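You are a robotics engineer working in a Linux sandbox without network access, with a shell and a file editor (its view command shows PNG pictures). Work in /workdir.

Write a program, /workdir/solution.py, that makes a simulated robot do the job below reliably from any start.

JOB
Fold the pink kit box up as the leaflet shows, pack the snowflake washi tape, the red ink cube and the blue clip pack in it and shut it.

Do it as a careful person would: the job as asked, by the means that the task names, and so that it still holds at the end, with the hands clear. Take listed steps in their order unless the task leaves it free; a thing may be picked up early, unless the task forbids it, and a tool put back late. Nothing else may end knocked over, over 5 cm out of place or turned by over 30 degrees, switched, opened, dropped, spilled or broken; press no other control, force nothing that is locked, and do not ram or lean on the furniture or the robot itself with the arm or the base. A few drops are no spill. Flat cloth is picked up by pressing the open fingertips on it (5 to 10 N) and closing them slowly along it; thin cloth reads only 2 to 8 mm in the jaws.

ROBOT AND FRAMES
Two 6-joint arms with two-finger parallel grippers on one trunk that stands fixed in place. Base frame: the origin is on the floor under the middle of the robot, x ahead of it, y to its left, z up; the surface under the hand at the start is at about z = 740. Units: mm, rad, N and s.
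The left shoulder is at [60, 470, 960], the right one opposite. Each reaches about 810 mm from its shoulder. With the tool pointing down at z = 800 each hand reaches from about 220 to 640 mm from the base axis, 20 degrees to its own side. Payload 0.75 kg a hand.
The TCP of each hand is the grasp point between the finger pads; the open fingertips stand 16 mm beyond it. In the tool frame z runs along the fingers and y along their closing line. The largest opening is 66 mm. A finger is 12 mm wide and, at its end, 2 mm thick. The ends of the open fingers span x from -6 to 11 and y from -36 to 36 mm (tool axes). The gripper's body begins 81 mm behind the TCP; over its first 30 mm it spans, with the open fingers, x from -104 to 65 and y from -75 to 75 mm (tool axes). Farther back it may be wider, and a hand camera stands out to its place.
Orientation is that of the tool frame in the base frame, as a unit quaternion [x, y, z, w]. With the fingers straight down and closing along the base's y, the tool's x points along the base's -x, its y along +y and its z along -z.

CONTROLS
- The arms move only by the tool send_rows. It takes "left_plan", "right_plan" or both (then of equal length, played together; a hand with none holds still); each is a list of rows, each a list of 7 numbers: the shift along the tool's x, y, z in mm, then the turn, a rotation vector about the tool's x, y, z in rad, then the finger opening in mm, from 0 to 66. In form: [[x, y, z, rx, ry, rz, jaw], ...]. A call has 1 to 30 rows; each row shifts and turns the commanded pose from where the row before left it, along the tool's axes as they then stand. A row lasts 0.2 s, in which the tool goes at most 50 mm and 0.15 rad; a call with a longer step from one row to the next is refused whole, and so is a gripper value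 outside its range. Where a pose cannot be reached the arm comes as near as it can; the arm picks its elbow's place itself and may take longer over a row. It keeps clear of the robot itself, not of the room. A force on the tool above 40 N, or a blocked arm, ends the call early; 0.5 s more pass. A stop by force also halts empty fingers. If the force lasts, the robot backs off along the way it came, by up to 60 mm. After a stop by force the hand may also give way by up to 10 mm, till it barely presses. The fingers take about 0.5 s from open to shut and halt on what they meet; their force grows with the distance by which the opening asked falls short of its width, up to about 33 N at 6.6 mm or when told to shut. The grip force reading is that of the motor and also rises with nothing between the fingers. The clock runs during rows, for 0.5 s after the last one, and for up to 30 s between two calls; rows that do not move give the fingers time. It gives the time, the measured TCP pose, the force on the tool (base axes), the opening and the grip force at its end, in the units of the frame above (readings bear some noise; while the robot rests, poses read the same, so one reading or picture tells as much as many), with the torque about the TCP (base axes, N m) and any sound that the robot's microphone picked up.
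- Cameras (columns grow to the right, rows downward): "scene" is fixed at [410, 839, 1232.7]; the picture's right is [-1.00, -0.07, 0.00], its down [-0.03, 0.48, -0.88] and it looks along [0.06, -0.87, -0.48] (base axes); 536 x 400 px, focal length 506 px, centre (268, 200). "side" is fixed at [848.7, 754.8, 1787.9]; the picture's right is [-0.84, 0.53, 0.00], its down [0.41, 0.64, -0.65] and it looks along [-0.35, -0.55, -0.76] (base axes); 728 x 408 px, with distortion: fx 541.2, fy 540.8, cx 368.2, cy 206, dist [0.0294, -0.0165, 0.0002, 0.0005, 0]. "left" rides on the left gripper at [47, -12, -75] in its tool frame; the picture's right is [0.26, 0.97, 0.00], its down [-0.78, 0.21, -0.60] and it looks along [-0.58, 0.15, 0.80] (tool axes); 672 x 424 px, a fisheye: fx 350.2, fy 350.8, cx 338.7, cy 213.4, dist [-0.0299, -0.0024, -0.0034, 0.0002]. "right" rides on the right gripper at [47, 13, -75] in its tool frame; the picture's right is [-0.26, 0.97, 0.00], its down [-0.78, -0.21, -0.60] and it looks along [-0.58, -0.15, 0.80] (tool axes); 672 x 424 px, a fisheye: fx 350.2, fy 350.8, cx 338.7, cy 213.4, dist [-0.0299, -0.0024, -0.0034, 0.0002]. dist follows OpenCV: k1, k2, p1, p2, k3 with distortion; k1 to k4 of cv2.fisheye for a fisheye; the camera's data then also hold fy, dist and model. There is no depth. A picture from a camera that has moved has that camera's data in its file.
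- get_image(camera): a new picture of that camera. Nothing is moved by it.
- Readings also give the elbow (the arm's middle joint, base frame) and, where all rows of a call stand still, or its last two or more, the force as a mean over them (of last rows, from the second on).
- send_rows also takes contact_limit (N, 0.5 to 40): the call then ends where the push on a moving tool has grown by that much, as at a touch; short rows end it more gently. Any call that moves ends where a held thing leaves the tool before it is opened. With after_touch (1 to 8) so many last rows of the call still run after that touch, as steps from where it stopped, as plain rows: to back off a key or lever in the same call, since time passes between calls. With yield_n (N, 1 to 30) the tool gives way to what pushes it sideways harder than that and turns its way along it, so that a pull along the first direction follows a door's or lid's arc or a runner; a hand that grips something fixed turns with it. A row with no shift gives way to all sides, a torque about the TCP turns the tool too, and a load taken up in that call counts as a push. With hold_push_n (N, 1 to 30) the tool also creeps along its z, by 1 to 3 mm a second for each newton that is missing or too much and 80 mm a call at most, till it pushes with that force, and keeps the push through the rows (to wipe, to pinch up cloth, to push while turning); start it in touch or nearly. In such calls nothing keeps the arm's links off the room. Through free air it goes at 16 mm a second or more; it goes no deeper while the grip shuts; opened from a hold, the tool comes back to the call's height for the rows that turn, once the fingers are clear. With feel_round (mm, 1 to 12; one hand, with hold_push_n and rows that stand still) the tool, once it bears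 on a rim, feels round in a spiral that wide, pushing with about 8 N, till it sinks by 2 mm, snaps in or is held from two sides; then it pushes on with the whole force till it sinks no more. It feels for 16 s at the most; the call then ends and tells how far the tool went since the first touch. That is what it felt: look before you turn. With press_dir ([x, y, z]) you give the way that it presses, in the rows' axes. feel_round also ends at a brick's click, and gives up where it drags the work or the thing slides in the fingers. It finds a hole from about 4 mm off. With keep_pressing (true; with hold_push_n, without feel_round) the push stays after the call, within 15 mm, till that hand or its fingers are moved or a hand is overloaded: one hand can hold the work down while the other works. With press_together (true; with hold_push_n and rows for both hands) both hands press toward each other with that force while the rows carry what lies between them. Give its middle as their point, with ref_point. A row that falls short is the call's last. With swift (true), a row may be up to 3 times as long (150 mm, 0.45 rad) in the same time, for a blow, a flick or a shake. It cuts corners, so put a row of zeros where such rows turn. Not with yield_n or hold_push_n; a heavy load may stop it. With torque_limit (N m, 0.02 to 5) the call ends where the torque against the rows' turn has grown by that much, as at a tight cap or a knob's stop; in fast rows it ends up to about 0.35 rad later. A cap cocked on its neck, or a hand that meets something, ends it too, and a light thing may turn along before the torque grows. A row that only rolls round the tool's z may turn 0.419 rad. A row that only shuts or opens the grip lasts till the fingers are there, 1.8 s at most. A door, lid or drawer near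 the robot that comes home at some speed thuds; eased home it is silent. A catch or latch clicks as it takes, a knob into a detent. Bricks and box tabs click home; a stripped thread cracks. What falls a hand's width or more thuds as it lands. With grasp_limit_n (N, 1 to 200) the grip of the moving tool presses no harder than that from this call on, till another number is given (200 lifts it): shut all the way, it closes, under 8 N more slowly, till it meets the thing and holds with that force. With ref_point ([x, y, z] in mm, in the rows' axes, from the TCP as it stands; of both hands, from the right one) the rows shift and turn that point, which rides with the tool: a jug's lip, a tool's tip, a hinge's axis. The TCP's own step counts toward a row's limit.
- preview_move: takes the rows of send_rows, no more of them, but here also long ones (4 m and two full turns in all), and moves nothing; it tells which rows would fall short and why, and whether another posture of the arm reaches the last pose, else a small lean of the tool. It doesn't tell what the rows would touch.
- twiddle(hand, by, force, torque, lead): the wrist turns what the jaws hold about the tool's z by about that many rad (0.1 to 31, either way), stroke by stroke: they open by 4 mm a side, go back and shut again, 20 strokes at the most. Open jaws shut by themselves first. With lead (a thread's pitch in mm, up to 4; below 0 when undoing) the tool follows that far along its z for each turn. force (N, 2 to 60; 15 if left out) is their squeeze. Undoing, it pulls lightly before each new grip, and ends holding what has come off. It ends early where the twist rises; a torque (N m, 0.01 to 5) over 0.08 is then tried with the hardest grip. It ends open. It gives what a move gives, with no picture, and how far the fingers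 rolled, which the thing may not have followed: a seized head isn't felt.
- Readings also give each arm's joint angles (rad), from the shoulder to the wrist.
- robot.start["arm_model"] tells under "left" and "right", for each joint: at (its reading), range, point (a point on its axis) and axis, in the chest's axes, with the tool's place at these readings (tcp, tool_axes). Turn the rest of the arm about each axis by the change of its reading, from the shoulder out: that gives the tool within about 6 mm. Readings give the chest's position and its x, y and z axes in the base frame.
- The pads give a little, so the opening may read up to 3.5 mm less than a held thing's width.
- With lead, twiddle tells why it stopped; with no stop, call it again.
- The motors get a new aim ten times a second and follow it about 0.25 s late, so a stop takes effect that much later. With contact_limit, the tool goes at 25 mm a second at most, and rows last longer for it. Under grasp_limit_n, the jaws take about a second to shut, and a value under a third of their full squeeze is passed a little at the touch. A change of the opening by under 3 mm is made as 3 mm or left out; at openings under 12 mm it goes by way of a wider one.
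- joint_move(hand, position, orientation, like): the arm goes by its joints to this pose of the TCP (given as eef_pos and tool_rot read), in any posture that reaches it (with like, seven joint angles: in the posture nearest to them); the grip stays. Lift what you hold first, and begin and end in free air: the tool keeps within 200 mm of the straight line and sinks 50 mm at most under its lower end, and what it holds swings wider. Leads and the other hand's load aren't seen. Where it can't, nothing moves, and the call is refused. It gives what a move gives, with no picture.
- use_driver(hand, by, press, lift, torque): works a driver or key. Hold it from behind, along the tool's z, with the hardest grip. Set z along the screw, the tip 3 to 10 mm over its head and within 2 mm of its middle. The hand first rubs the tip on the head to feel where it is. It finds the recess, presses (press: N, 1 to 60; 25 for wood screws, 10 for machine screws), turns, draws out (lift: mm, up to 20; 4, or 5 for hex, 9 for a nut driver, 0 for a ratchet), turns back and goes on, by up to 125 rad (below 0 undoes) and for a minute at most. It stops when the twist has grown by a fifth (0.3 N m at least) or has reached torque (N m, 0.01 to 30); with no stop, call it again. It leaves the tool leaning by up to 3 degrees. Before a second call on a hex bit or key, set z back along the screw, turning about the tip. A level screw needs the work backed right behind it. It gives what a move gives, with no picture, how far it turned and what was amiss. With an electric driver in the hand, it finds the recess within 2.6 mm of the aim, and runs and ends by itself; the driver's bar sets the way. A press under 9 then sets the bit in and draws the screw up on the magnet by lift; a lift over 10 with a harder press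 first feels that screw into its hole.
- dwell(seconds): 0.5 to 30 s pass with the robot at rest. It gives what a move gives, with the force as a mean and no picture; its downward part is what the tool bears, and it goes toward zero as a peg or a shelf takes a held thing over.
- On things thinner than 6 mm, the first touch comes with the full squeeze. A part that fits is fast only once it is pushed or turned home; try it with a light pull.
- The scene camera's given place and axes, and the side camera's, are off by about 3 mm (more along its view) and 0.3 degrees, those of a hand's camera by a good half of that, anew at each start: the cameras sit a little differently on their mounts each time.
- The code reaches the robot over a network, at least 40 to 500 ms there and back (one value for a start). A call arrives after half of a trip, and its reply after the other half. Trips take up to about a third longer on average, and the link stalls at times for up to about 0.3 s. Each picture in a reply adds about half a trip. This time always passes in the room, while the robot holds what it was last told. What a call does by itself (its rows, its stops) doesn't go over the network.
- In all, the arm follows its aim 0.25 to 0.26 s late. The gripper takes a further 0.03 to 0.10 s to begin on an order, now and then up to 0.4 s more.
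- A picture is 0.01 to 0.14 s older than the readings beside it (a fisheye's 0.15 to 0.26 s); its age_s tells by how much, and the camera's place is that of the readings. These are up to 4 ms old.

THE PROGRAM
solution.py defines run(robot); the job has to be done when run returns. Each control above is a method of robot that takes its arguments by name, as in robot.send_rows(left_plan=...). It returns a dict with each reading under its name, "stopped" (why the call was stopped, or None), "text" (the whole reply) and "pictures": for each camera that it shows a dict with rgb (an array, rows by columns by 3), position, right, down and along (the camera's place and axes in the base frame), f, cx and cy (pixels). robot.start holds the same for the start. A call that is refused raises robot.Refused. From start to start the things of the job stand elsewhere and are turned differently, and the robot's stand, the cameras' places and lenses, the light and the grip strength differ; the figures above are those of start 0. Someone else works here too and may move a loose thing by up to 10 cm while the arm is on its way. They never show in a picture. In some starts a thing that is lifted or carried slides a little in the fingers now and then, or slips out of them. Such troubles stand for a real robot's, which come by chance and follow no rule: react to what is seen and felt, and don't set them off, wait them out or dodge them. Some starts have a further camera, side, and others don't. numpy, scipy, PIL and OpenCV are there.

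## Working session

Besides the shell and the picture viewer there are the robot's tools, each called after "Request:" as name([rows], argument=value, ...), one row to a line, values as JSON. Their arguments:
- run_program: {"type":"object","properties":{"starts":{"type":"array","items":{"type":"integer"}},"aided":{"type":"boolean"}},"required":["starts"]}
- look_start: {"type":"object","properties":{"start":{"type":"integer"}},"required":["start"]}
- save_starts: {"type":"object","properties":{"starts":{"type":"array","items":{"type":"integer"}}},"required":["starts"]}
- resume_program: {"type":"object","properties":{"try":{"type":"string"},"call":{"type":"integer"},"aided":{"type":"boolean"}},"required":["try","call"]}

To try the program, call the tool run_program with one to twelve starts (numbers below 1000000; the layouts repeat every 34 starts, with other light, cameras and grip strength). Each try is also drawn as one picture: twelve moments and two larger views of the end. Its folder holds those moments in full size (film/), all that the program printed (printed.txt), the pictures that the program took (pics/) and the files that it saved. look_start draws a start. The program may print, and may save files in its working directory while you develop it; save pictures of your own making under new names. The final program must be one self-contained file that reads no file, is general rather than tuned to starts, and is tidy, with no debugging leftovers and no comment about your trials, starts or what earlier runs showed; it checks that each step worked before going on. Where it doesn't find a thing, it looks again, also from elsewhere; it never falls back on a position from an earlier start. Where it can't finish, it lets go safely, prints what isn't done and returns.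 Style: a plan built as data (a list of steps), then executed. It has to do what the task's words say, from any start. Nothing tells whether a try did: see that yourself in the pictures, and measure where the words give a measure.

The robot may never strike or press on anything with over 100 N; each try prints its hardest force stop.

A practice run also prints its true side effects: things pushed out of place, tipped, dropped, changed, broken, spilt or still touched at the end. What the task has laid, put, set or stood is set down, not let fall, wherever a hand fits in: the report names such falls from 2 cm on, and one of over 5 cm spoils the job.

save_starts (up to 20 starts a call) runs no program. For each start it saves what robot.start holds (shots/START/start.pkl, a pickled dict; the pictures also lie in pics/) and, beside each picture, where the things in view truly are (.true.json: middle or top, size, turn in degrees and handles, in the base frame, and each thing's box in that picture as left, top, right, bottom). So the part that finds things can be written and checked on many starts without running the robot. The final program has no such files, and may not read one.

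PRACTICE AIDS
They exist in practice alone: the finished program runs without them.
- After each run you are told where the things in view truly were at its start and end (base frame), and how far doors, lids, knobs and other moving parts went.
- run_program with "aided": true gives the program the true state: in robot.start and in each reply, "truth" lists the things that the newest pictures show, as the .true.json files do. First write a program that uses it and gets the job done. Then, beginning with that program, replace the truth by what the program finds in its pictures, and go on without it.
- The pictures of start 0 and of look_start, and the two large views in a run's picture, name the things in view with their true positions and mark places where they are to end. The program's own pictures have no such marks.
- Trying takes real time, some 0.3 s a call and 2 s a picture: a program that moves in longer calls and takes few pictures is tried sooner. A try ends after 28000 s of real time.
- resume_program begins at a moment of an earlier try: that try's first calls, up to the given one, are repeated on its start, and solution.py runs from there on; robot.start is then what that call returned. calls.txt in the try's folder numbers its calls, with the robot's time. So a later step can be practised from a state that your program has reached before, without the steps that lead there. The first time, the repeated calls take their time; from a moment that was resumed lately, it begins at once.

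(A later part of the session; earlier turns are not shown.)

```bash
cd /workdir; sed -n 1,370p src/f_skills.py
```

```text
# ---------------------------------------------------------------- Ways about a crease

@dataclass
class Crease:
    """Places and hand poses about a crease. Angles count from the flat panel, as the fold's do; with back, the
    panel stays put and the rest of the box turns about it."""
    name: str
    back: bool = False
    flip: int = 1
    pitch: float = 76.0
    gap: float = 40.0
    tilt: float = 0.0

    def placed(self, frames):
        parent, hinge, outward, _ = PANELS[self.name]
        R, t = frames[parent]
        self.out, self.up = R @ [*outward, 0] * (-1 if self.back else 1), R[:, 2]
        self.origin, axis = t + R @ [*hinge, 0], np.cross(self.out, self.up)
        self.axis = axis if axis[2] > 0 else -axis
        return self

    def ray(self, angle):
        return self.out * cos(angle) + self.up * sin(angle)

    def point(self, radius, angle, outside=CARD / 2):
        return self.origin + radius * self.ray(angle) + outside * self.ray(angle - 90)

    def finger(self, point, push=np.zeros(3), pitch=None, gap=None):
        """The open hand astride the crease, with its outer fingertip at a point and its fingers at a pitch."""
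        pitch, gap = self.pitch if pitch is None else pitch, self.gap if gap is None else gap
        lever = gap / 2 * self.ray(pitch - 90)
        R = tool_axes(-self.ray(pitch), self.flip * self.ray(pitch - 90)) @ ry(np.radians(self.tilt))
        return Way(point - lever + 5 * abs(sin(self.tilt)) * self.ray(pitch), R, gap, push, lever)

    def beside(self, length):
        return self.finger(self.point(length + 8, 0), -2 * UP)

    def against(self, length, force):
        return [self.finger(self.point(length, 0), -2 * UP - share * force * self.out) for share in (0.2, 1)]

    def lifting(self, length, force, last):
        """The fingertip pushes on the edge of a flat panel and takes it up by friction."""
        arcs = np.cumsum(np.minimum(np.arange(1, 99), 5.0))
        angles = np.degrees(arcs / length)
        return [self.finger(self.point(length, a), 120 / length * self.ray(a + 90) - force * self.ray(a))
                for a in angles[angles < last]]

    def sweeping(self, length, force, first, last):
        """The finger carries the edge of a raised panel up on its pad, then pushes the panel over with its tip."""
        ways, start = [], min(13.0, length * sin(first))
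        low, high = np.degrees(np.arcsin(np.array([start, 33]) / length))
        angles = np.r_[np.arange(low, high, np.degrees(1.8 / length)), np.arange(high, last - 1, np.degrees(3.5 / length + 0.03)), last]
        for a in angles[angles > first - 2]:
            point = self.point(length, a) - np.interp(a, (25, 55), (start, 13)) * self.ray(max(a, self.pitch))
            push = np.interp(a, (0, 90), (50, 150)) / length * self.ray(a + 90) - np.interp(a, (35, 60), (force, 0)) * self.ray(a)
            ways.append(self.finger(point, push))
        return ways

    def pinching(self, radius, angle, height, jaw=0.0):
        """The fingers come down along a rising crease and hold its panel by the faces."""
        R = tool_axes(-self.axis * cos(self.tilt) - self.ray(angle) * sin(self.tilt), self.flip * self.ray(angle + 90))
        return Way(self.point(radius, angle, 0) + height * self.axis, R, jaw)

    def tipping(self, along, angle, jaw=0.0):
        """The fingers hold an ear that stands by the crease, with the tray tipped over the crease by an angle."""
        point = self.point(2.0, angle, -19) + along * np.cross(self.out, self.up)
        R = tool_axes(-self.ray(angle + 90), self.flip * self.ray(angle)) @ ry(np.radians(self.tilt))
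        return Way(point, R, jaw, -min(7.0, angle / 3) * UP)

    def inner_wall(self, wall, top, over, radius, outside=0.0):
        """A point of the inner wall, for folds of the front wall, of its top, and of top and inner wall together."""
        return (self.point(47.1, wall, 0) + 6.7 * self.ray(wall + top) + radius * self.ray(wall + over)
                + outside * self.ray(wall + over - 90))

    def creasing(self, wall, over, jaw=0.0):
        """The fingers hold the inner wall and the wall top by their faces."""
        return replace(self.finger(self.inner_wall(wall, over, over, -4.7), pitch=wall + over, gap=0), jaw=jaw)

    def rolling(self, wall, over):
        """The inner fingertip takes the inner wall up and over the front wall, which the outer fingertip backs."""
        folds = [*np.linspace((wall - 8, over - 8), (90, 90), 18), *np.linspace((90, 93), (90, 153), 21)]
        ways = []
        for wall, over in folds:
            point = self.inner_wall(wall, min(over, 90), over, np.interp(over, (115, 150), (35, 39)), CARD / 2)
            pitch = np.interp(over, (90, 115, 153), (50, 62, 94))
            gap = 56 if over <= 90 else (CARD / 2 - (point - self.origin) @ self.out) / sin(pitch)
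            push = -np.interp(over, (55, 90, 125, 150), (0, 9, 9, 3)) * self.up
            ways.append(self.finger(point + gap * self.ray(pitch - 90), push, pitch, gap))
        return [replace(way, lever=np.zeros(3)) for way in ways]

    def clicking(self, pitch, jaw=0.0):
        """The fingers squeeze the front wall and the inner wall together low down."""
        return replace(self.finger(self.point(9.5, 90, -3.4), -2 * self.up, pitch, 0), jaw=jaw)

    def on_lid(self, wall, lid, radius, outside=CARD / 2):
        return self.point(46.9, wall, 0) + radius * self.ray(wall + lid) + outside * self.ray(wall + lid - 90)

    def shutting(self, wall, lid, radius=48.0, pitch=48.0):
        """The upper fingertip pushes the lid over, and the lower one comes to back the wall."""
        point, gap = self.on_lid(wall, lid, radius), 56.0
        pitch = max(pitch, np.degrees(np.arcsin((CARD / 2 - (point - self.origin) @ self.out) / gap)) if lid > 44 else 0)
        way = self.finger(point + gap * self.ray(pitch - 90), 110 / radius * self.ray(wall + lid + 90), pitch, gap)
        return replace(way, lever=-way.lever)

    def swinging(self, wall, lid, last):
        """From behind the leaning lid till the back wall stands and the lid is folded to an angle."""
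        first = [np.interp(wall + lid, (52, 75), values) for values in ((118, 42), (12, 30))]
        keys = np.array([(wall - 9, lid, *first), (80, max(lid, 10) + 6, 42, 33), (91, 44, 42, 36), (91, last, 48, 48)])
        return [self.shutting(*key) for a, b in zip(keys, keys[1:]) for key in np.linspace(a, b, 7)[:-1]] + [self.shutting(*keys[-1])]

    def from_front(self, point, push=np.zeros(3), pitch=22.0):
        """Shut fingers that reach in from the box's front, with their lower edges level."""
        R = tool_axes(self.ray(-pitch), np.cross(self.up, self.out))
        return Way(point, R, 0.0, push)

    def on_flap(self, lid, flap, radius):
        over = 90 + lid + flap
        return self.from_front(self.on_lid(90, lid, 122.8, 0) + radius * self.ray(over) + 3 * self.ray(over - 90), 3 * self.ray(over + 90))


LOCKED = {"front wall": 89.5, "wall top": 89, "inner wall": 90.5, "left side": 89, "right side": 89,
          "left front ear": 90, "right front ear": 90}
SHUT = {"back wall": 88, "lid": 92, "lid flap": 86}
SPRUNG = [{"back wall": 50, "lid": lid, "lid flap": 52} for lid in (32, 50)] + [{"back wall": 86, "lid": 72, "lid flap": 60}]
WINGS = ("left lid wing", "right lid wing")

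# Where to press on a flat panel to tow the blank, and how little the blank then swings round (a radius of gyration).
TOW_SPOTS = {"base": (0, 0, 600), "inner wall": (0, -142, 280), "lid": (0, 175, 400),
             "left front ear": (-100, -90, 135), "right front ear": (100, -90, 135),
             "left lid wing": (-92, 188, 150), "right lid wing": (92, 188, 150)}


def resting(folded):
    """The angle to which a crease springs back from a fold."""
    return 0.68 * (folded - 21)


def towed(place, spot, shifts):
    """The blank's places along the way when it is towed at a spot by each of some shifts."""
    point, arm = complex(*spot[:2]), complex(spot[0], spot[1] - 40)
    start, yaw = complex(*place[:2]) + point * np.exp(1j * place[2]), np.full(len(shifts), place[2])
    places = []
    for share in np.linspace(0.1, 1, 10):
        yaw = yaw + (np.conj(arm * np.exp(1j * yaw)) * shifts / 10).imag / (abs(arm) ** 2 + spot[2] ** 2)
        centre = start + share * shifts - point * np.exp(1j * yaw)
        places.append(np.c_[centre.real, centre.imag, yaw])
    return np.array(places)


# ---------------------------------------------------------------- Skills

class Folder(Body):
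    """What the hands can do with the box."""

    def __init__(self, robot):
        super().__init__(robot)
        self.farthest, self.wing_folds, self.things, self.packed = None, {}, {}, []

    def at(self, x, y, z):
        return np.array([*self.belief.place[:2], TABLE]) + self.along(x, y, z)

    def along(self, x, y, z):
        return rz(self.belief.place[2]) @ [x, y, z]

    def card(self, but=()):
        """Points of all that stands up from the table, leaving out some panels or goods."""
        places = {**self.things, **{name: self.slot(name) for name in self.packed}}
        goods = [np.linspace(top, np.roll(top, 1, 0), 3, endpoint=False).reshape(-1, 3)
                 for name, place in places.items() if name in GOODS and name not in but
                 for top in [THINGS[name].outline(place, self.floor_under(place) + THINGS[name].size[2])]]
        return np.concatenate([raised_card(self.belief.frames(), but)] + goods)

    def slot(self, name):
        x, y, angle = SLOTS[name]
        return np.array([*self.at(x, y, 0)[:2], self.belief.place[2] + np.radians(angle)])

    def in_box_frame(self, points):
        return (np.asarray(points)[..., :2] - self.belief.place[:2]) @ rz(self.belief.place[2])[:2, :2]

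    def floor_under(self, place):
        if (abs(self.in_box_frame(place)) < PANELS["base"][3][1]).all():
            return TABLE + CARD
        return TABLE + THINGS[BOARD].size[2] * (BOARD in self.things and THINGS[BOARD].margin(self.things[BOARD], place) > 0)

    def swept(self, *folds):
        """Points of raised card in each of some states of folding."""
        return np.concatenate([raised_card(panel_frames(self.belief.place, {**self.belief.angles, **fold})) for fold in folds])

    def go(self, hand, way):
        """Takes a hand through free air, by a detour if the straight way has no room."""
        arm, card, others = self.arms[hand], self.card(), [self.arms[OTHER[hand]].aim]
        start, parked = arm.aim, replace(PARKED[hand], jaw=way.jaw)
        if start is way:
            return
        routes = [[way]] + [climb(hand, start, z) + by + climb(hand, way, z)[::-1] + [way]
                            for by in ([], [parked]) for z in (90, 150, 230, 290)]
        best = (-np.inf, [])
        for route in routes:
            steps = [step for a, b in zip([start] + route, route) for step in swing(hand, a, b, b is way)]
            low = min(step.p[2] for step in steps) - min(start.p[2], way.p[2], TABLE + 45) + 5
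            best = max(best, (min(passage(hand, [start] + steps, card, others), low, 3), steps), key=lambda pair: pair[0])
            if best[0] >= 3:
                break
        if best[0] < 0: print('   go: tight', best[0])
        self.play({hand: best[1]}, free=True)

    def touch_down(self, hand, way):
        steps = self.arms[hand].landing(way)
        self.go(hand, steps[0].moved(25 * UP))
        self.move(hand, steps[0], speed=60, free=True)
        self.move(hand, *steps[1:], speed=20)

    def press_down(self, hand, way):
        """Sets the fingertips on a surface, follows it if it lies higher or lower than was thought, and tells by how much."""
        arm = self.arms[hand]
        self.touch_down(hand, way)
        for _ in range(3):
            miss = (arm.pose[0] - arm.aim.p)[2]
            if abs(miss) > 2.5:
                self.move(hand, replace(arm.aim, p=arm.aim.p + miss * UP), speed=30)
        if abs(arm.aim.p[2] - way.p[2]) > 16:
            raise Trouble("the fingertips did not land where they should")
        return arm.aim.p[2] - way.p[2]

    def park(self):
        for hand in sorted(HANDS, key=lambda hand: -self.arms[hand].aim.p[2]):
            self.go(hand, PARKED[hand])

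    def rise(self, hand, height=60):
        way = self.arms[hand].aim
        self.move(hand, way.moved(0), way.moved(8 * UP), way.moved(height * UP - 3 * UP), way.moved(height * UP), free=True)

    def together(self, hand, *ways, speed=120, **options):
        """Moves a hand while the other, which holds the card down, bears against most of its push."""
        steps, hold = self.arms[hand].line(ways, speed), self.arms[OTHER[hand]].aim
        bearing = [replace(hold, push=hold.push * UP - 0.65 * step.push * [1, 1, 0]) for step in steps]
        self.play({hand: steps, OTHER[hand]: bearing}, **options)

    def best_hold(self, hand, spots, force, card, others):
        """The place and attitude in which a hand can hold the card down with most room, and that room."""
        ways = [(touching(spot, R, -force * UP), lean) for spot in spots for lean, R in attitudes((0, 15, 30, 42))]
        return max(((room(hand, [way], card, others) - lean / 20, way) for way, lean in ways), key=lambda pair: pair[0])

    def tray_hold(self, reach=-47.0, force=14.0):
        """The right hand's fingers lie on top of the front wall, which leaves the lid all its room."""
        way = Crease("back wall").placed(self.belief.frames()).from_front(self.at(0, -59, 50.5), -force * UP)
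        depth = reach + 59
        lever = way.R @ [5 + 0.37 * depth, 0, -depth]
        return replace(way, p=way.p - lever, lever=lever, jaw=20)

    def view_from(self, target, attitude, distance=140.0):
        return Way(target + attitude @ [35 + distance / 4, 0, -distance], attitude)

    def near_part(self, hand):
        """A point of the box that a hand can well look at."""
        points = card_points(self.belief.frames())
        nearest = points[np.linalg.norm(points - SHOULDER[hand] - [400, 0, 0], axis=1).argmin()]
        return nearest + 60 * unit(self.at(0, 30, 0) - nearest)

    def calibrate(self, hand):
        """Looks at the box in three attitudes that differ, which shows the offsets of the arm's joints."""
        target, seen = self.near_part(hand), 0
        self.go(OTHER[hand], PARKED[OTHER[hand]])
        toward = np.degrees(np.arctan2(*(SHOULDER[hand] - target)[1::-1]))
        for side, lean, roll in ((0, 10, 0), (70, 25, 70), (-70, 25, -70)):
            ways = [self.view_from(target, leaning(toward + side * k, lean + more, toward + 180 + roll * j))
                    .moved(back * np.array([cos(toward), sin(toward), 0.3]))
                    for back in (0, 70, 140, 210) for more in (0, 15) for k in (1, 0.5) for j in (1, 0.5)]
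            way = next((way for way in ways if room(hand, [way], self.card(), [self.arms[OTHER[hand]].aim]) > 3), None)
            if way:
                self.go(hand, way)
                seen += self.look(hand)
        if seen < 2:
            raise Trouble(f"the {hand} hand's camera does not show the box")

    def plan_drag(self, hand, start, end, force, riding=()):
        """The room that a hand has to slide something, with the goods that ride on it, and its poses on the way."""
        card, fixed = self.card(), self.card(riding if riding else HINGES)
        paths = [(lean, [touching(p, R, -force * UP) for p in np.linspace(start, end, 4)])
                 for lean, R in attitudes((0, 15, 30, 42))]
        return max(((min(room(hand, path[:1], card), room(hand, path, fixed)) - lean / 4, path) for lean, path in paths),
                   key=lambda pair: pair[0])

    def drag(self, hand, path):
        """Presses shut fingertips on something flat and slides it along the table."""
        self.go(OTHER[hand], PARKED[OTHER[hand]])
        arm, way = self.arms[hand], unit(path[-1].p - path[0].p)
        height, pull = self.press_down(hand, path[0]), path[0].push + 0.5 * np.linalg.norm(path[0].push) * way
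        self.move(hand, replace(arm.aim, push=pull), speed=60)
        for share in np.linspace(0, 1, 2 + int(np.linalg.norm(path[-1].p - path[0].p) / 70))[1:]:
            self.move(hand, path[0].toward(path[-1], share).moved(6 * way + height * UP, push=pull), speed=60)
            height += np.clip((arm.pose[0] - arm.aim.p)[2], -3, 3)
        self.move(hand, replace(arm.aim, push=path[0].push), speed=60)
        self.rise(hand)

    def take_view(self, hand, target, distance=140.0, leans=(0, 20, 40)):
        """A picture of a place by a hand's camera, from the roomiest side; none if no side has room."""
        card, others, now = self.card(), [self.arms[OTHER[hand]].aim], self.arms[hand].aim
        ways = [(self.view_from(target, R, distance), lean) for lean, R in attitudes(leans, 45)]
        score = lambda way, lean: min(room(hand, [way], card, others), 12) - lean / 10 - np.linalg.norm(rotvec(now.R.T @ way.R))
        way, lean = max(ways, key=lambda pair: score(*pair))
        if score(way, lean) < -20:
            return None
        self.go(hand, way)
        return self.picture(hand)

    def survey(self, hand, target, guesses=({},)):
        """Looks at a part of the box with a hand's camera, and tells whether it was seen."""
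        view = self.take_view(hand, target)
        return view is not None and self.belief.update(view, guesses)

    def plan_tow(self, goal):
        """The hand and the path that bring the box nearest to a goal, and where it will then be."""
        place, frames, plans = self.belief.place, self.belief.frames(), []
        points = cv2.convexHull(card_points(frames)[:, :2].astype(np.float32))[:, 0]
        outline = (points[:, 0] + 1j * points[:, 1] - complex(*place[:2])) * np.exp(-1j * place[2])
        far = lambda y: np.maximum(FAR_EDGE, self.farthest[0] + 8 - 0.15 * abs(y - self.farthest[1]))
        near = np.clip(self.farthest[0] - 490, 130, STAND_EDGE)
        trespass = lambda p: np.max([p.real - far(p.imag), near - p.real, BOARD_LINE + 8 - p.imag], 0)
        allowed = max(0, trespass(points[:, 0] + 1j * points[:, 1]).max())
        grid = np.linspace(-1, 1, 41) * abs(np.linspace(-1, 1, 41)) * 260
        shifts = (grid[:, None] + 1j * grid).ravel()
        for name, spot in TOW_SPOTS.items():
            start = frames[name][0] @ [*spot[:2], CARD / 2] + frames[name][1]
            if frames[name][0][2, 2] < cos(6) or start[2] > TABLE + 9 or start[0] < TABLE_EDGE:
                continue
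            places = towed(place, spot, shifts)
            swept = (places[..., 0] + 1j * places[..., 1])[1::4, :, None] + np.exp(1j * places[1::4, :, 2:]) * outline
            miss = np.hypot(np.linalg.norm(places[-1, :, :2] - goal[:2], axis=1), 500 * wrap(places[-1, :, 2] - goal[2]))
            beyond = np.maximum(trespass(swept) - allowed, 0).max((0, 2))
            ends = start + np.c_[shifts.real, shifts.imag, 0 * miss]
            for hand in HANDS:
                reach = np.maximum(*(np.linalg.norm((p - SHOULDER[hand])[..., :2], axis=-1) for p in (start, ends)))
                cost = miss + 20 * beyond + 20 * np.maximum(reach - 660, 0) + reach / 50
                cost += 20 * np.maximum(TABLE_EDGE + 10 - ends[:, 0], 0)
                i = cost.argmin()
                plans.append((cost[i], hand, start, ends[i], places[-1, i]))
        for _, hand, start, end, place in sorted(plans, key=lambda plan: plan[0]):
            spare, path = self.plan_drag(hand, start, end, 12)
            if spare > -6:
                return hand, path, place
        raise Trouble("there is no room to slide the box")

    def tow(self, goal):
        hand, path, place = self.plan_tow(goal)
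        self.drag(hand, path)
        self.belief.expect_place(place, 8 + np.linalg.norm(path[-1].p - path[0].p) / 10)
        self.look(self.fixed_cameras[0])
        return hand, 0.5 * path[-1].p + 0.5 * self.at(0, 0, 0)

    def carry_tray(self, goal):
        """Takes the locked tray by its front wall and slides it toward a place."""
        def path(flip, tilt, pitch, goal):
            creases = [Crease("front wall", flip=flip, tilt=tilt).placed(panel_frames(place, self.belief.angles))
                       for place in np.linspace(self.belief.place, goal, 4)]
            return [replace(c.clicking(pitch), p=c.point(30, 90, -3.4), push=np.zeros(3)) for c in creases]
        goal = self.belief.place + (goal - self.belief.place - [0, 0, 2 * np.pi * np.round((goal - self.belief.place)[2] / 2 / np.pi)])
        card, plans = self.card(["front wall", "left side", "right side"]), []
        for share in (1, 0.5):
            end = self.belief.place + share * (goal - self.belief.place)
            paths = [(abs(tilt) / 8 + abs(pitch - 90) / 4, path(flip, tilt, pitch, end))
                     for flip in (1, -1) for tilt in (-30, -15, 0, 15, 30) for pitch in (90, 78)]
            plans += [(min(room(hand, ways[:1], card), room(hand, ways, card[:0])) - cost + 20 * share - 20, hand, ways, end)
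                      for hand in HANDS for cost, ways in paths]
        spare, hand, ways, end = max(plans, key=lambda plan: plan[0])
        if spare < -18:
            raise Trouble("there is no room to take the tray")
        self.go(OTHER[hand], PARKED[OTHER[hand]])
        self.go(hand, ways[0].moved(60 * UP, jaw=40))
        self.move(hand, ways[0].moved(0, jaw=40), speed=60, free=True)
```

```bash
cd /workdir; sed -n 371,740p src/f_skills.py
```

```text
        self.move(hand, *ways[:1] * 3)
        self.check_pinch(hand)
        self.move(hand, *[way.moved(3 * UP) for way in ways], ways[-1], speed=60)
        self.move(hand, *[ways[-1].moved(0, jaw=40)] * 2, ways[-1].moved(60 * UP, jaw=40), free=True)
        self.belief.expect_place(end, 10)
        return hand, self.at(0, 0, 30)

    def off_station(self, station):
        """How far the box is from a station, in mm, with its turn counted in."""
        miss = self.belief.place - station
        return max(np.hypot(*miss[:2]), 160 * abs(wrap(miss[2])))

    def bring_box(self, station):
        """Slides the box to a place."""
        for _ in range(14):
            if self.off_station(station) < 13:
                return
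            locked = self.belief.angles["inner wall"] > 70
            if not self.survey(*(self.carry_tray if locked else self.tow)(station)):
                self.find_box()
        raise Trouble("the box would not slide to its place")

    def overviews(self):
        """Sets of pictures of the table: by the fixed cameras, then from high above by each hand."""
        self.park()
        yield [self.picture(camera) for camera in self.fixed_cameras]
        for hand, ys in (("left", (250, 100)), ("right", (-100, 50))):
            views = [self.take_view(hand, np.array([400, y, TABLE]), 300, (0, 15)) for y in ys]
            self.park()
            yield [view for view in views if view]

    def find_box(self, guesses=({},), reach=130):
        """Looks for the box round its last known place, first from afar and then from near by."""
        old, states = self.belief.place, [{**self.belief.angles, **guess} for guess in guesses]
        turns = np.arange(-45, 50, 5) if self.belief.angles["left side"] > 20 else np.arange(-180, 180, 5)
        for views in self.overviews():
            place, number = search_box(views, states, old[:2], reach, old[2] + np.radians(turns))
            self.belief.expect_place(place, 12)
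            self.belief.expect_folds(guesses[number], 12)
            for view in views:
                if view.camera not in HANDS:
                    self.belief.update(view)
            for hand in sorted(HANDS, key=lambda hand: np.linalg.norm(self.at(0, 0, 0) - SHOULDER[hand])):
                if any(self.survey(hand, target, guesses) for target in (self.at(0, 0, 20), self.near_part(hand))):
                    return
                self.go(hand, PARKED[hand])
        self.belief.expect_place(old, 12)
        raise Trouble("the box is not to be seen")

    def check_pinch(self, hand):
        if self.arms[hand].opening < 0.9:
            raise Trouble("the fingers do not hold the card")

    def plan_pair(self, crease, ways, spots, card, swept=np.zeros((0, 3)), tilts=(-38, -22, 0, 22, 38)):
        """The room, the hand and its attitude for work at a crease, and how the other hand holds the card down."""
        frames, plans = self.belief.frames(), []
        creases = [replace(crease, flip=flip, tilt=tilt).placed(frames) for flip in (1, -1) for tilt in tilts]
        options = [(room(hand, ways(c), card) - abs(c.tilt) / 8, hand, c) for hand in (HANDS if spots else ["left"]) for c in creases]
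        for spare, hand, c in sorted(options, key=lambda option: -option[0])[:4]:
            if not spots:
                plans.append((room(hand, ways(c), card, [self.tray_hold()]) - abs(c.tilt) / 8, hand, c, self.tray_hold()))
            elif spare > -10:
                rest, hold = self.best_hold(OTHER[hand], [self.at(x, y, CARD) for x, y in spots], 20, np.vstack([card, swept]), ways(c))
                plans.append((min(spare, rest), hand, c, hold))
        spare, hand, crease, hold = max(plans, key=lambda plan: plan[0], default=(-99, None, None, None))
        print('   plan', round(spare), hand, crease and (crease.name, crease.flip, crease.tilt))
        if spare < -8:
            raise Trouble("there is no room for both hands")
        return hand, crease, hold

    def take_up(self, hand, ready, hold):
        """Brings the hands to work: one waits and looks while the other holds the card down."""
        spot = self.in_box_frame(hold.p)
        self.go(OTHER[hand], PARKED[OTHER[hand]])
        self.go(hand, ready)
        self.confirm_box(hand)
        self.press_down(OTHER[hand], replace(hold, p=self.at(*spot, hold.p[2] - TABLE)))
        self.belief.loosen_place(1.5)
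        self.look(hand)

    def confirm_box(self, hand):
        """Makes sure that the box lies where it was thought to, looking from elsewhere too if need be."""
        before, way = self.belief.place, self.arms[hand].aim
        self.belief.loosen_place(3)
        if not self.look(hand):
            seen = self.survey(hand, self.at(0, 0, 20))
            self.go(hand, way)
            if not seen:
                raise Trouble("the box is not where it was")
        if self.off_station(before) > 15:
            raise Trouble("the box has moved")

    def let_up(self, hand):
        way = self.arms[hand].aim
        self.move(hand, way.moved(0), way.moved(12 * UP), speed=20)
        self.move(hand, way.moved(-70 * way.R[:, 2]), free=True)

    def find_edge(self, hand, crease, length, reach, force):
        """Sets a fingertip on the table beside a panel and slides it against the edge."""
        arm = self.arms[hand]
        self.touch_down(hand, crease.placed(self.belief.frames()).beside(length))
        crease.origin += UP * np.clip((arm.pose[0] - arm.aim.p)[2], -3, 5)
        self.together(hand, *crease.against(reach, force), speed=20)

    def lift_edge(self, crease, length, force, last, spots):
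        """Takes up a flat edge by friction and lays it down again, which starts a fold."""
        frames = self.belief.frames()
        points = card_points(frames) - crease.placed(frames).origin
        swept = points[points @ crease.out > 20] @ turn(np.cross(crease.out, UP) * np.radians(last)).T + crease.origin
        ways = lambda c: [c.beside(length), c.beside(length).moved(90 * UP)] + c.lifting(length, 0, last)[::-7]
        hand, crease, hold = self.plan_pair(crease, ways, spots, self.card(), swept)
        self.take_up(hand, crease.beside(length).moved(90 * UP), hold)
        arm = self.arms[hand]
        self.find_edge(hand, crease, length, length, force)
        crease.origin += crease.out * np.clip((arm.pose[0] - arm.aim.p) @ crease.out, -6, 6)
        lift = crease.lifting(length, force, last)
        self.together(hand, *lift)
        self.together(hand, *lift[:len(lift) // 3:-2])
        self.together(hand, arm.aim.moved(10 * crease.out), arm.aim.moved(10 * crease.out + 40 * UP))
        self.let_up(OTHER[hand])
        self.go(hand, crease.beside(length).moved(90 * UP))
        self.belief.expect_place(self.belief.place, 4)
        self.belief.expect_fold(crease.name, 15, 10)
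        self.look(hand, [{crease.name: a} for a in (3, 20)])

    def start_side(self, side):
        """Starts a side's fold: it is held flat while the rest of the blank is tilted up by its far edge."""
        opposite = self.belief.angles[f"{OTHER[side]} side"]
        length, force = 153 + (47.3 * cos(min(opposite, 16)) if opposite < 45 else 1), 3.5 if 4 < opposite < 45 else 7
        self.lift_edge(Crease(f"{side} side", back=True), length, force, 40, [(-96.5 * MIRROR[OTHER[side]], 0)])

    def start_front_wall(self):
        """Starts the front wall's fold: the tray is held by an ear and tipped over the wall, which lies on the table."""
        frames, card = self.belief.frames(), self.card(["left side", "right side"])
        ways = lambda c, along: [c.tipping(along, 0, WIDE).moved(100 * UP)] + [c.tipping(along, a) for a in np.linspace(0, 46, 10)]
        options = [(Crease("front wall", True, flip, tilt=tilt).placed(frames), along)
                   for flip in (1, -1) for tilt in (-12, 0, 12) for along in (-45, 45)]
        spare, crease, along = max(((room("right", ways(c, along), card) - abs(c.tilt) / 4, c, along) for c, along in options),
                                   key=lambda plan: plan[0])
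        print('   plan', round(spare), crease.flip, crease.tilt, along)
        self.go("left", PARKED["left"])
        self.go("right", ways(crease, along)[0])
        self.confirm_box("right")
        ready, *tips = ways(crease.placed(self.belief.frames()), along)
        self.move("right", tips[0].moved(45 * UP, jaw=34), tips[0].moved(0, jaw=34), speed=60, free=True)
        self.move("right", *tips[:1] * 4)
        self.check_pinch("right")
        self.move("right", *tips, speed=40)
        self.wait(4)
        self.move("right", *tips[::-1], speed=50)
        self.move("right", *[tips[0].moved(0, jaw=26)] * 2, tips[0].moved(45 * UP, jaw=26), ready, free=True)
        self.belief.expect_place(self.belief.place, 6)
        self.belief.expect_fold("front wall", 15, 10)
        self.survey("right", self.at(0, -90, 10), [{"front wall": a} for a in (3, 20)])

    def fold_up(self, name, length, last, spots):
        """Sweeps a panel that stands off the table over to an angle and holds it there till the crease has set."""
        ways = lambda c: [c.beside(length), c.beside(length).moved(90 * UP)] + c.sweeping(length, 0, 40, last)[::-5]
        hand, crease, hold = self.plan_pair(Crease(name), ways, spots, self.card([name]),
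                                            self.swept({name: last}, {name: 0.8 * last}))
        self.take_up(hand, crease.beside(length).moved((length + 43) * UP), hold)
        angle = self.belief.angles[name]
        crease.placed(self.belief.frames())
        if angle < 30:
            self.find_edge(hand, crease, length, length * cos(min(angle, 16)), 7 * 47 / length)
            sweep = crease.sweeping(length, 7 * 47 / length, angle, last)
        else:
            sweep = crease.sweeping(length, 0, angle - 10, last)
            self.move(hand, sweep[0].moved(8 * crease.out + 40 * UP), sweep[0].moved(8 * crease.out))
        self.together(hand, *sweep)
        self.wait(6)
        self.together(hand, *[way.moved(0) for way in crease.sweeping(length, 0, last / 2, last)[::-3]])
        way = self.arms[hand].aim
        self.together(hand, way.moved(8 * crease.out), way.moved(8 * crease.out + 50 * UP),
                      crease.beside(length).moved((length + 43) * UP))
        self.belief.expect_fold(name, 0.6 * last, 15)
        self.look(hand, [{name: a} for a in (5, 25, 50, 80, 105)])
        self.let_up(OTHER[hand])

    def turn_round(self, name, radius, height, last, spots, tilts, upright=None):
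        """Pinches a panel along its crease and turns it, while the other hand holds the box down."""
        first, true = self.belief.angles[name], lambda c: replace(c).placed(self.belief.frames())
        held = lambda c: replace(c).placed(panel_frames(self.belief.place, {**self.belief.angles, **(upright or {})}))
        turning = lambda c, first, last, n: [held(c).pinching(radius, a, height) for a in np.linspace(first, last, n)]
        off = lambda way, distance, jaw: way.moved(-distance * way.R[:, 2], jaw=jaw)
        astride = lambda c: true(c).pinching(radius, first, height, 32)
        ways = lambda c: [off(astride(replace(c, tilt=c.tilt / 2)), 75, WIDE), off(astride(c), 30, 32)] + turning(c, first, last, 7)
        hand, crease, hold = self.plan_pair(Crease(name), ways, spots, self.card([PANELS[name][0]]), self.card(), tilts)
        self.take_up(hand, ways(crease)[0], hold)
        turns = turning(crease, first, last, 20)
        self.move(hand, off(astride(crease), 30, 32), astride(crease), speed=60, free=True)
        self.move(hand, turns[0].moved(0, jaw=12), turns[0], turns[0], turns[0])
        self.check_pinch(hand)
        self.move(hand, *turns)
        self.wait(5)
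        self.check_pinch(hand)
        self.move(hand, *turning(crease, last, 0.6 * last, 9))
        way = self.arms[hand].aim
        self.move(hand, off(way, 0, 26), off(way, 0, 26), off(way, 40, 26), off(way, 75, WIDE), free=True)
        self.let_up(OTHER[hand])
        self.belief.expect_fold(name, resting(last), 3)
        return hand

    def fold_ear(self, name):
        side, end = PANELS[name][0], np.sign(PANELS[name][1][1])
        self.turn_round(name, 42, 2, 146, [(0, -end * y) for y in (45, 90, 135)], (-12, 0, 12), {side: 90})
        self.belief.expect_fold(side, self.belief.angles[side], 3)

    def fold_wing(self, name):
        """Folds a wing so far that it springs back to square, and farther each time that it has not. The hand
        bends the flap straight meanwhile."""
        last = self.wing_folds.get(name)
        last = self.wing_folds[name] = min(170, last + (91 - self.belief.angles[name]) / 0.68) if last else 159
        hand = self.turn_round(name, 32, 33, last, (), (30, 36))
        self.belief.expect_fold(name, resting(last), 6)
        self.belief.expect_folds({fold: self.belief.angles[fold] for fold in ("back wall", "lid")}, 4)
        self.belief.expect_fold("lid flap", min(self.belief.angles["lid flap"], 8), 5)
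        self.belief.loosen_place(2)
        self.look(hand)
        self.go(hand, PARKED[hand])
        R, t = self.belief.frames()[name]
        self.survey(OTHER[hand], t + R @ [*PANELS[name][1], 0])

    def fold_flap(self, last):
        """Pinches the flap and bends it while the lid is drawn back."""
        def pinch(c, back, fold, jaw=0.0):
            angles = self.belief.angles
            c = replace(c).placed(panel_frames(self.belief.place, {**angles, **{n: angles[n] - back for n in ("back wall", "lid")}}))
            return replace(c.finger(c.point(17, fold, 0), pitch=fold, gap=0), jaw=jaw)
        off = lambda way, jaw: way.moved(-70 * way.R[:, 2], jaw=jaw)
        start = lambda: (0, self.belief.angles["lid flap"])
        back = (self.belief.angles["back wall"] + self.belief.angles["lid"] - 36) / 2
        bending = lambda c: [pinch(c, *folds) for folds in np.linspace(start(), (back, last), 8)]
        ways = lambda c: [off(bending(c)[0], WIDE)] + bending(c)
        hand, crease, hold = self.plan_pair(Crease("lid flap"), ways, (), self.card(["lid flap", "lid"]), self.card())
        self.take_up(hand, ways(crease)[0], hold)
        self.move(hand, pinch(crease, *start(), 36), speed=80, free=True)
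        self.move(hand, *bending(crease)[:1] * 3)
        self.check_pinch(hand)
        self.move(hand, *bending(crease), speed=60)
        self.wait(5)
        eased = pinch(crease, back, 0.56 * last)
        raised = replace(pinch(crease, 2, 0.56 * last, 40), R=eased.R)
        self.move(hand, pinch(crease, back, 0.8 * last), eased, eased.moved(0, jaw=40), eased.moved(0, jaw=40), raised, speed=60)
        self.move(hand, off(raised, WIDE), free=True)
        self.let_up(OTHER[hand])
        for name in ("back wall", "lid"):
            self.belief.expect_fold(name, self.belief.angles[name] - 3, 4)
        self.belief.expect_fold("lid flap", 0.56 * last, 6)
        self.go(hand, PARKED[hand])
        self.survey(OTHER[hand], self.at(0, 80, 90))

    def crease_wall_top(self):
        """Pinches the inner wall and bends it on the front wall, which gives way outward meanwhile."""
        wall = self.belief.angles["front wall"]
        ways = lambda c: [c.creasing(*folds) for folds in np.linspace((wall, 0), (12, 98), 8)]
        near = lambda c: c.creasing(wall, 0, WIDE).moved(80 * c.ray(wall))
        hand, crease, hold = self.plan_pair(Crease("front wall"), lambda c: [near(c)] + ways(c), [(0, 92), (0, 135)], self.card(["front wall"]))
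        self.take_up(hand, near(crease), hold)
        wall = self.belief.angles["front wall"]
        self.move(hand, crease.placed(self.belief.frames()).creasing(wall, 0, 36), speed=80, free=True)
        self.move(hand, *[crease.creasing(wall, 0)] * 3)
        self.check_pinch(hand)
        self.move(hand, *ways(crease), speed=50)
        self.wait(5)
        self.move(hand, crease.creasing(25, 80), crease.creasing(32, 55), speed=50)
        self.move(hand, *[crease.creasing(32, 55, 36)] * 2, crease.creasing(32, 55, WIDE).moved(80 * UP))
        self.belief.expect_folds({"front wall": 35, "wall top": 48, "inner wall": 4}, 8)
        self.let_up(OTHER[hand])
        self.survey(hand, self.at(0, -80, 30))

    def roll_over(self):
        """Rolls the inner wall over the front wall and the ears, and pinches it till its tabs click."""
        angles = self.belief.angles
        ways = lambda c: c.rolling(angles["front wall"], angles["wall top"] + angles["inner wall"])
        hand, crease, hold = self.plan_pair(Crease("front wall"), lambda c: ways(c)[::-4], [(0, 92)],
                                            self.card(["front wall", "left front ear", "right front ear"]))
        self.take_up(hand, ways(crease)[0].moved(20 * crease.out + 40 * UP), hold)
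        roll = ways(crease.placed(self.belief.frames()))
        self.move(hand, roll[0].moved(10 * crease.out), roll[0].moved(0), free=True)
        self.move(hand, *roll[:18])
        for i in range(18, 39, 7):
            self.move(hand, *roll[i:i + 7])
        for _ in range(3):
            self.move(hand, *[crease.clicking(pitch) for pitch in (91, 88, 85, 82, 80)])
            self.move(hand, *[crease.clicking(pitch) for pitch in (84, 88, 92, 94, 90)])
            locked = 6 < self.arms[hand].opening < 11
            if locked:
                break
        self.move(hand, *[crease.clicking(90, 30)] * 2, crease.clicking(90, 30).moved(80 * UP), free=True)
        self.let_up(OTHER[hand])
        if not locked:
            raise Trouble("the inner wall's tabs did not go home")
        self.belief.expect_folds(LOCKED, 0.5)
        self.survey(hand, self.at(0, -40, 30))

    def swing_lid(self, last):
        """Holds the tray, stands the back wall up and pushes the lid over to an angle."""
        ways = lambda c: c.swinging(self.belief.angles["back wall"], self.belief.angles["lid"], last)
        ready = lambda c: ways(c)[0].moved(-50 * ways(c)[0].R[:, 2] + 30 * UP)
        hand, crease, hold = self.plan_pair(Crease("back wall"), lambda c: [ready(c)] + ways(c)[::3] + [c.shutting(91, 88).moved(5 * UP)], (), self.card(["back wall"]), tilts=(0,))
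        self.take_up(hand, ready(crease), hold)
        swing = ways(crease.placed(self.belief.frames()))
        self.move(hand, swing[0].moved(0), free=True)
        for part in (swing[:7], swing[7:13], swing[13:]):
            self.together(hand, *part, speed=60)
        return crease, swing

    def lid_blocked(self):
        arm = self.arms["left"]
        return np.linalg.norm(arm.force) > 10 and (arm.pose[0] - arm.aim.p) @ self.along(0, 1, 1) > 6

    def leave_lid(self, crease, swing):
        """Lets the lid spring back on the left hand's finger, and takes the hand away."""
        self.move("left", *[way.moved(0) for way in swing[:1:-1]], swing[2].moved(50 * crease.out + 30 * UP))

    def stand_back_wall(self):
        """Sets the back wall's crease fully and starts the lid's, so that the lid comes to rest nearly upright."""
        crease, swing = self.swing_lid(58)
        self.wait(6)
        self.leave_lid(crease, swing)
        self.let_up("right")
        self.belief.expect_fold("back wall", 48, 4)
        self.belief.expect_fold("lid", 28, 6)
        self.survey("right", self.at(0, 80, 70))

    def tuck_flap(self, crease, angle):
        """Pushes the flap in to an angle while the lid comes down, and tells whether it has passed the front wall."""
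        backing = lambda lid: replace(crease.shutting(91, lid), push=crease.shutting(91, lid).push - 3 * crease.out)
        self.move("left", crease.shutting(91, 62), speed=30)
        tuck = [crease.on_flap(62, a, 35) for a in np.linspace(40, angle, 18)]
        self.move("right", tuck[0].moved(-25 * crease.out + 10 * UP), tuck[0].moved(0), free=True)
        self.play({"right": tuck, "left": [crease.shutting(91, 62).toward(backing(62), share) for share in np.linspace(0, 1, 18)]})
        for lids in np.arange(63, 78).reshape(3, 5):
            flaps, radii = np.interp(lids, (70, 77), (angle, angle - 10)), np.interp(lids, (68, 77), (35, 19))
            self.play({"left": list(map(backing, lids)), "right": list(map(crease.on_flap, lids, flaps, radii))})
        way = self.arms["right"].aim
        self.play({"left": [crease.shutting(91, 78)], "right": [way.moved(-8 * crease.out + 2 * UP)]})
        self.move("right", way.moved(-30 * crease.out + 5 * UP), way.moved(-30 * crease.out + 40 * UP))
        self.move("left", *[crease.shutting(91, lid) for lid in (80, 84)], speed=30)
        return not self.lid_blocked()

    def shut_lid(self):
        """Swings the lid down, tucks its flap in behind the front wall, presses it home and looks that it stays."""
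        crease, swing = self.swing_lid(56)
        if self.lid_blocked():
            self.leave_lid(crease, swing)
            self.belief.expect_fold(min(WINGS, key=self.belief.angles.get), 82, 0.3)
            raise Trouble("a wing does not go into the box")
        self.let_up("right")
        if not any(self.tuck_flap(crease, angle) for angle in (111, 120)):
            self.leave_lid(crease, swing)
            raise Trouble("the flap does not go into the box")
        self.move("left", crease.shutting(91, 88), speed=30)
        press = self.tray_hold(-35, 0).moved(1.5 * UP)
        self.move("right", press.moved(35 * UP), press.moved(5 * UP))
        self.move("right", press, press, press, speed=20)
        self.let_up("left")
        self.let_up("right")
        self.belief.expect_folds(SHUT, 12)
        self.go("left", PARKED["left"])
        self.wait(5)
        self.belief.expect_folds(SPRUNG[1], 12)
        self.belief.loosen_place(4)
        if not self.survey("right", self.at(0, -20, 50), [SHUT] + SPRUNG):
            self.find_box([SHUT] + SPRUNG)
```

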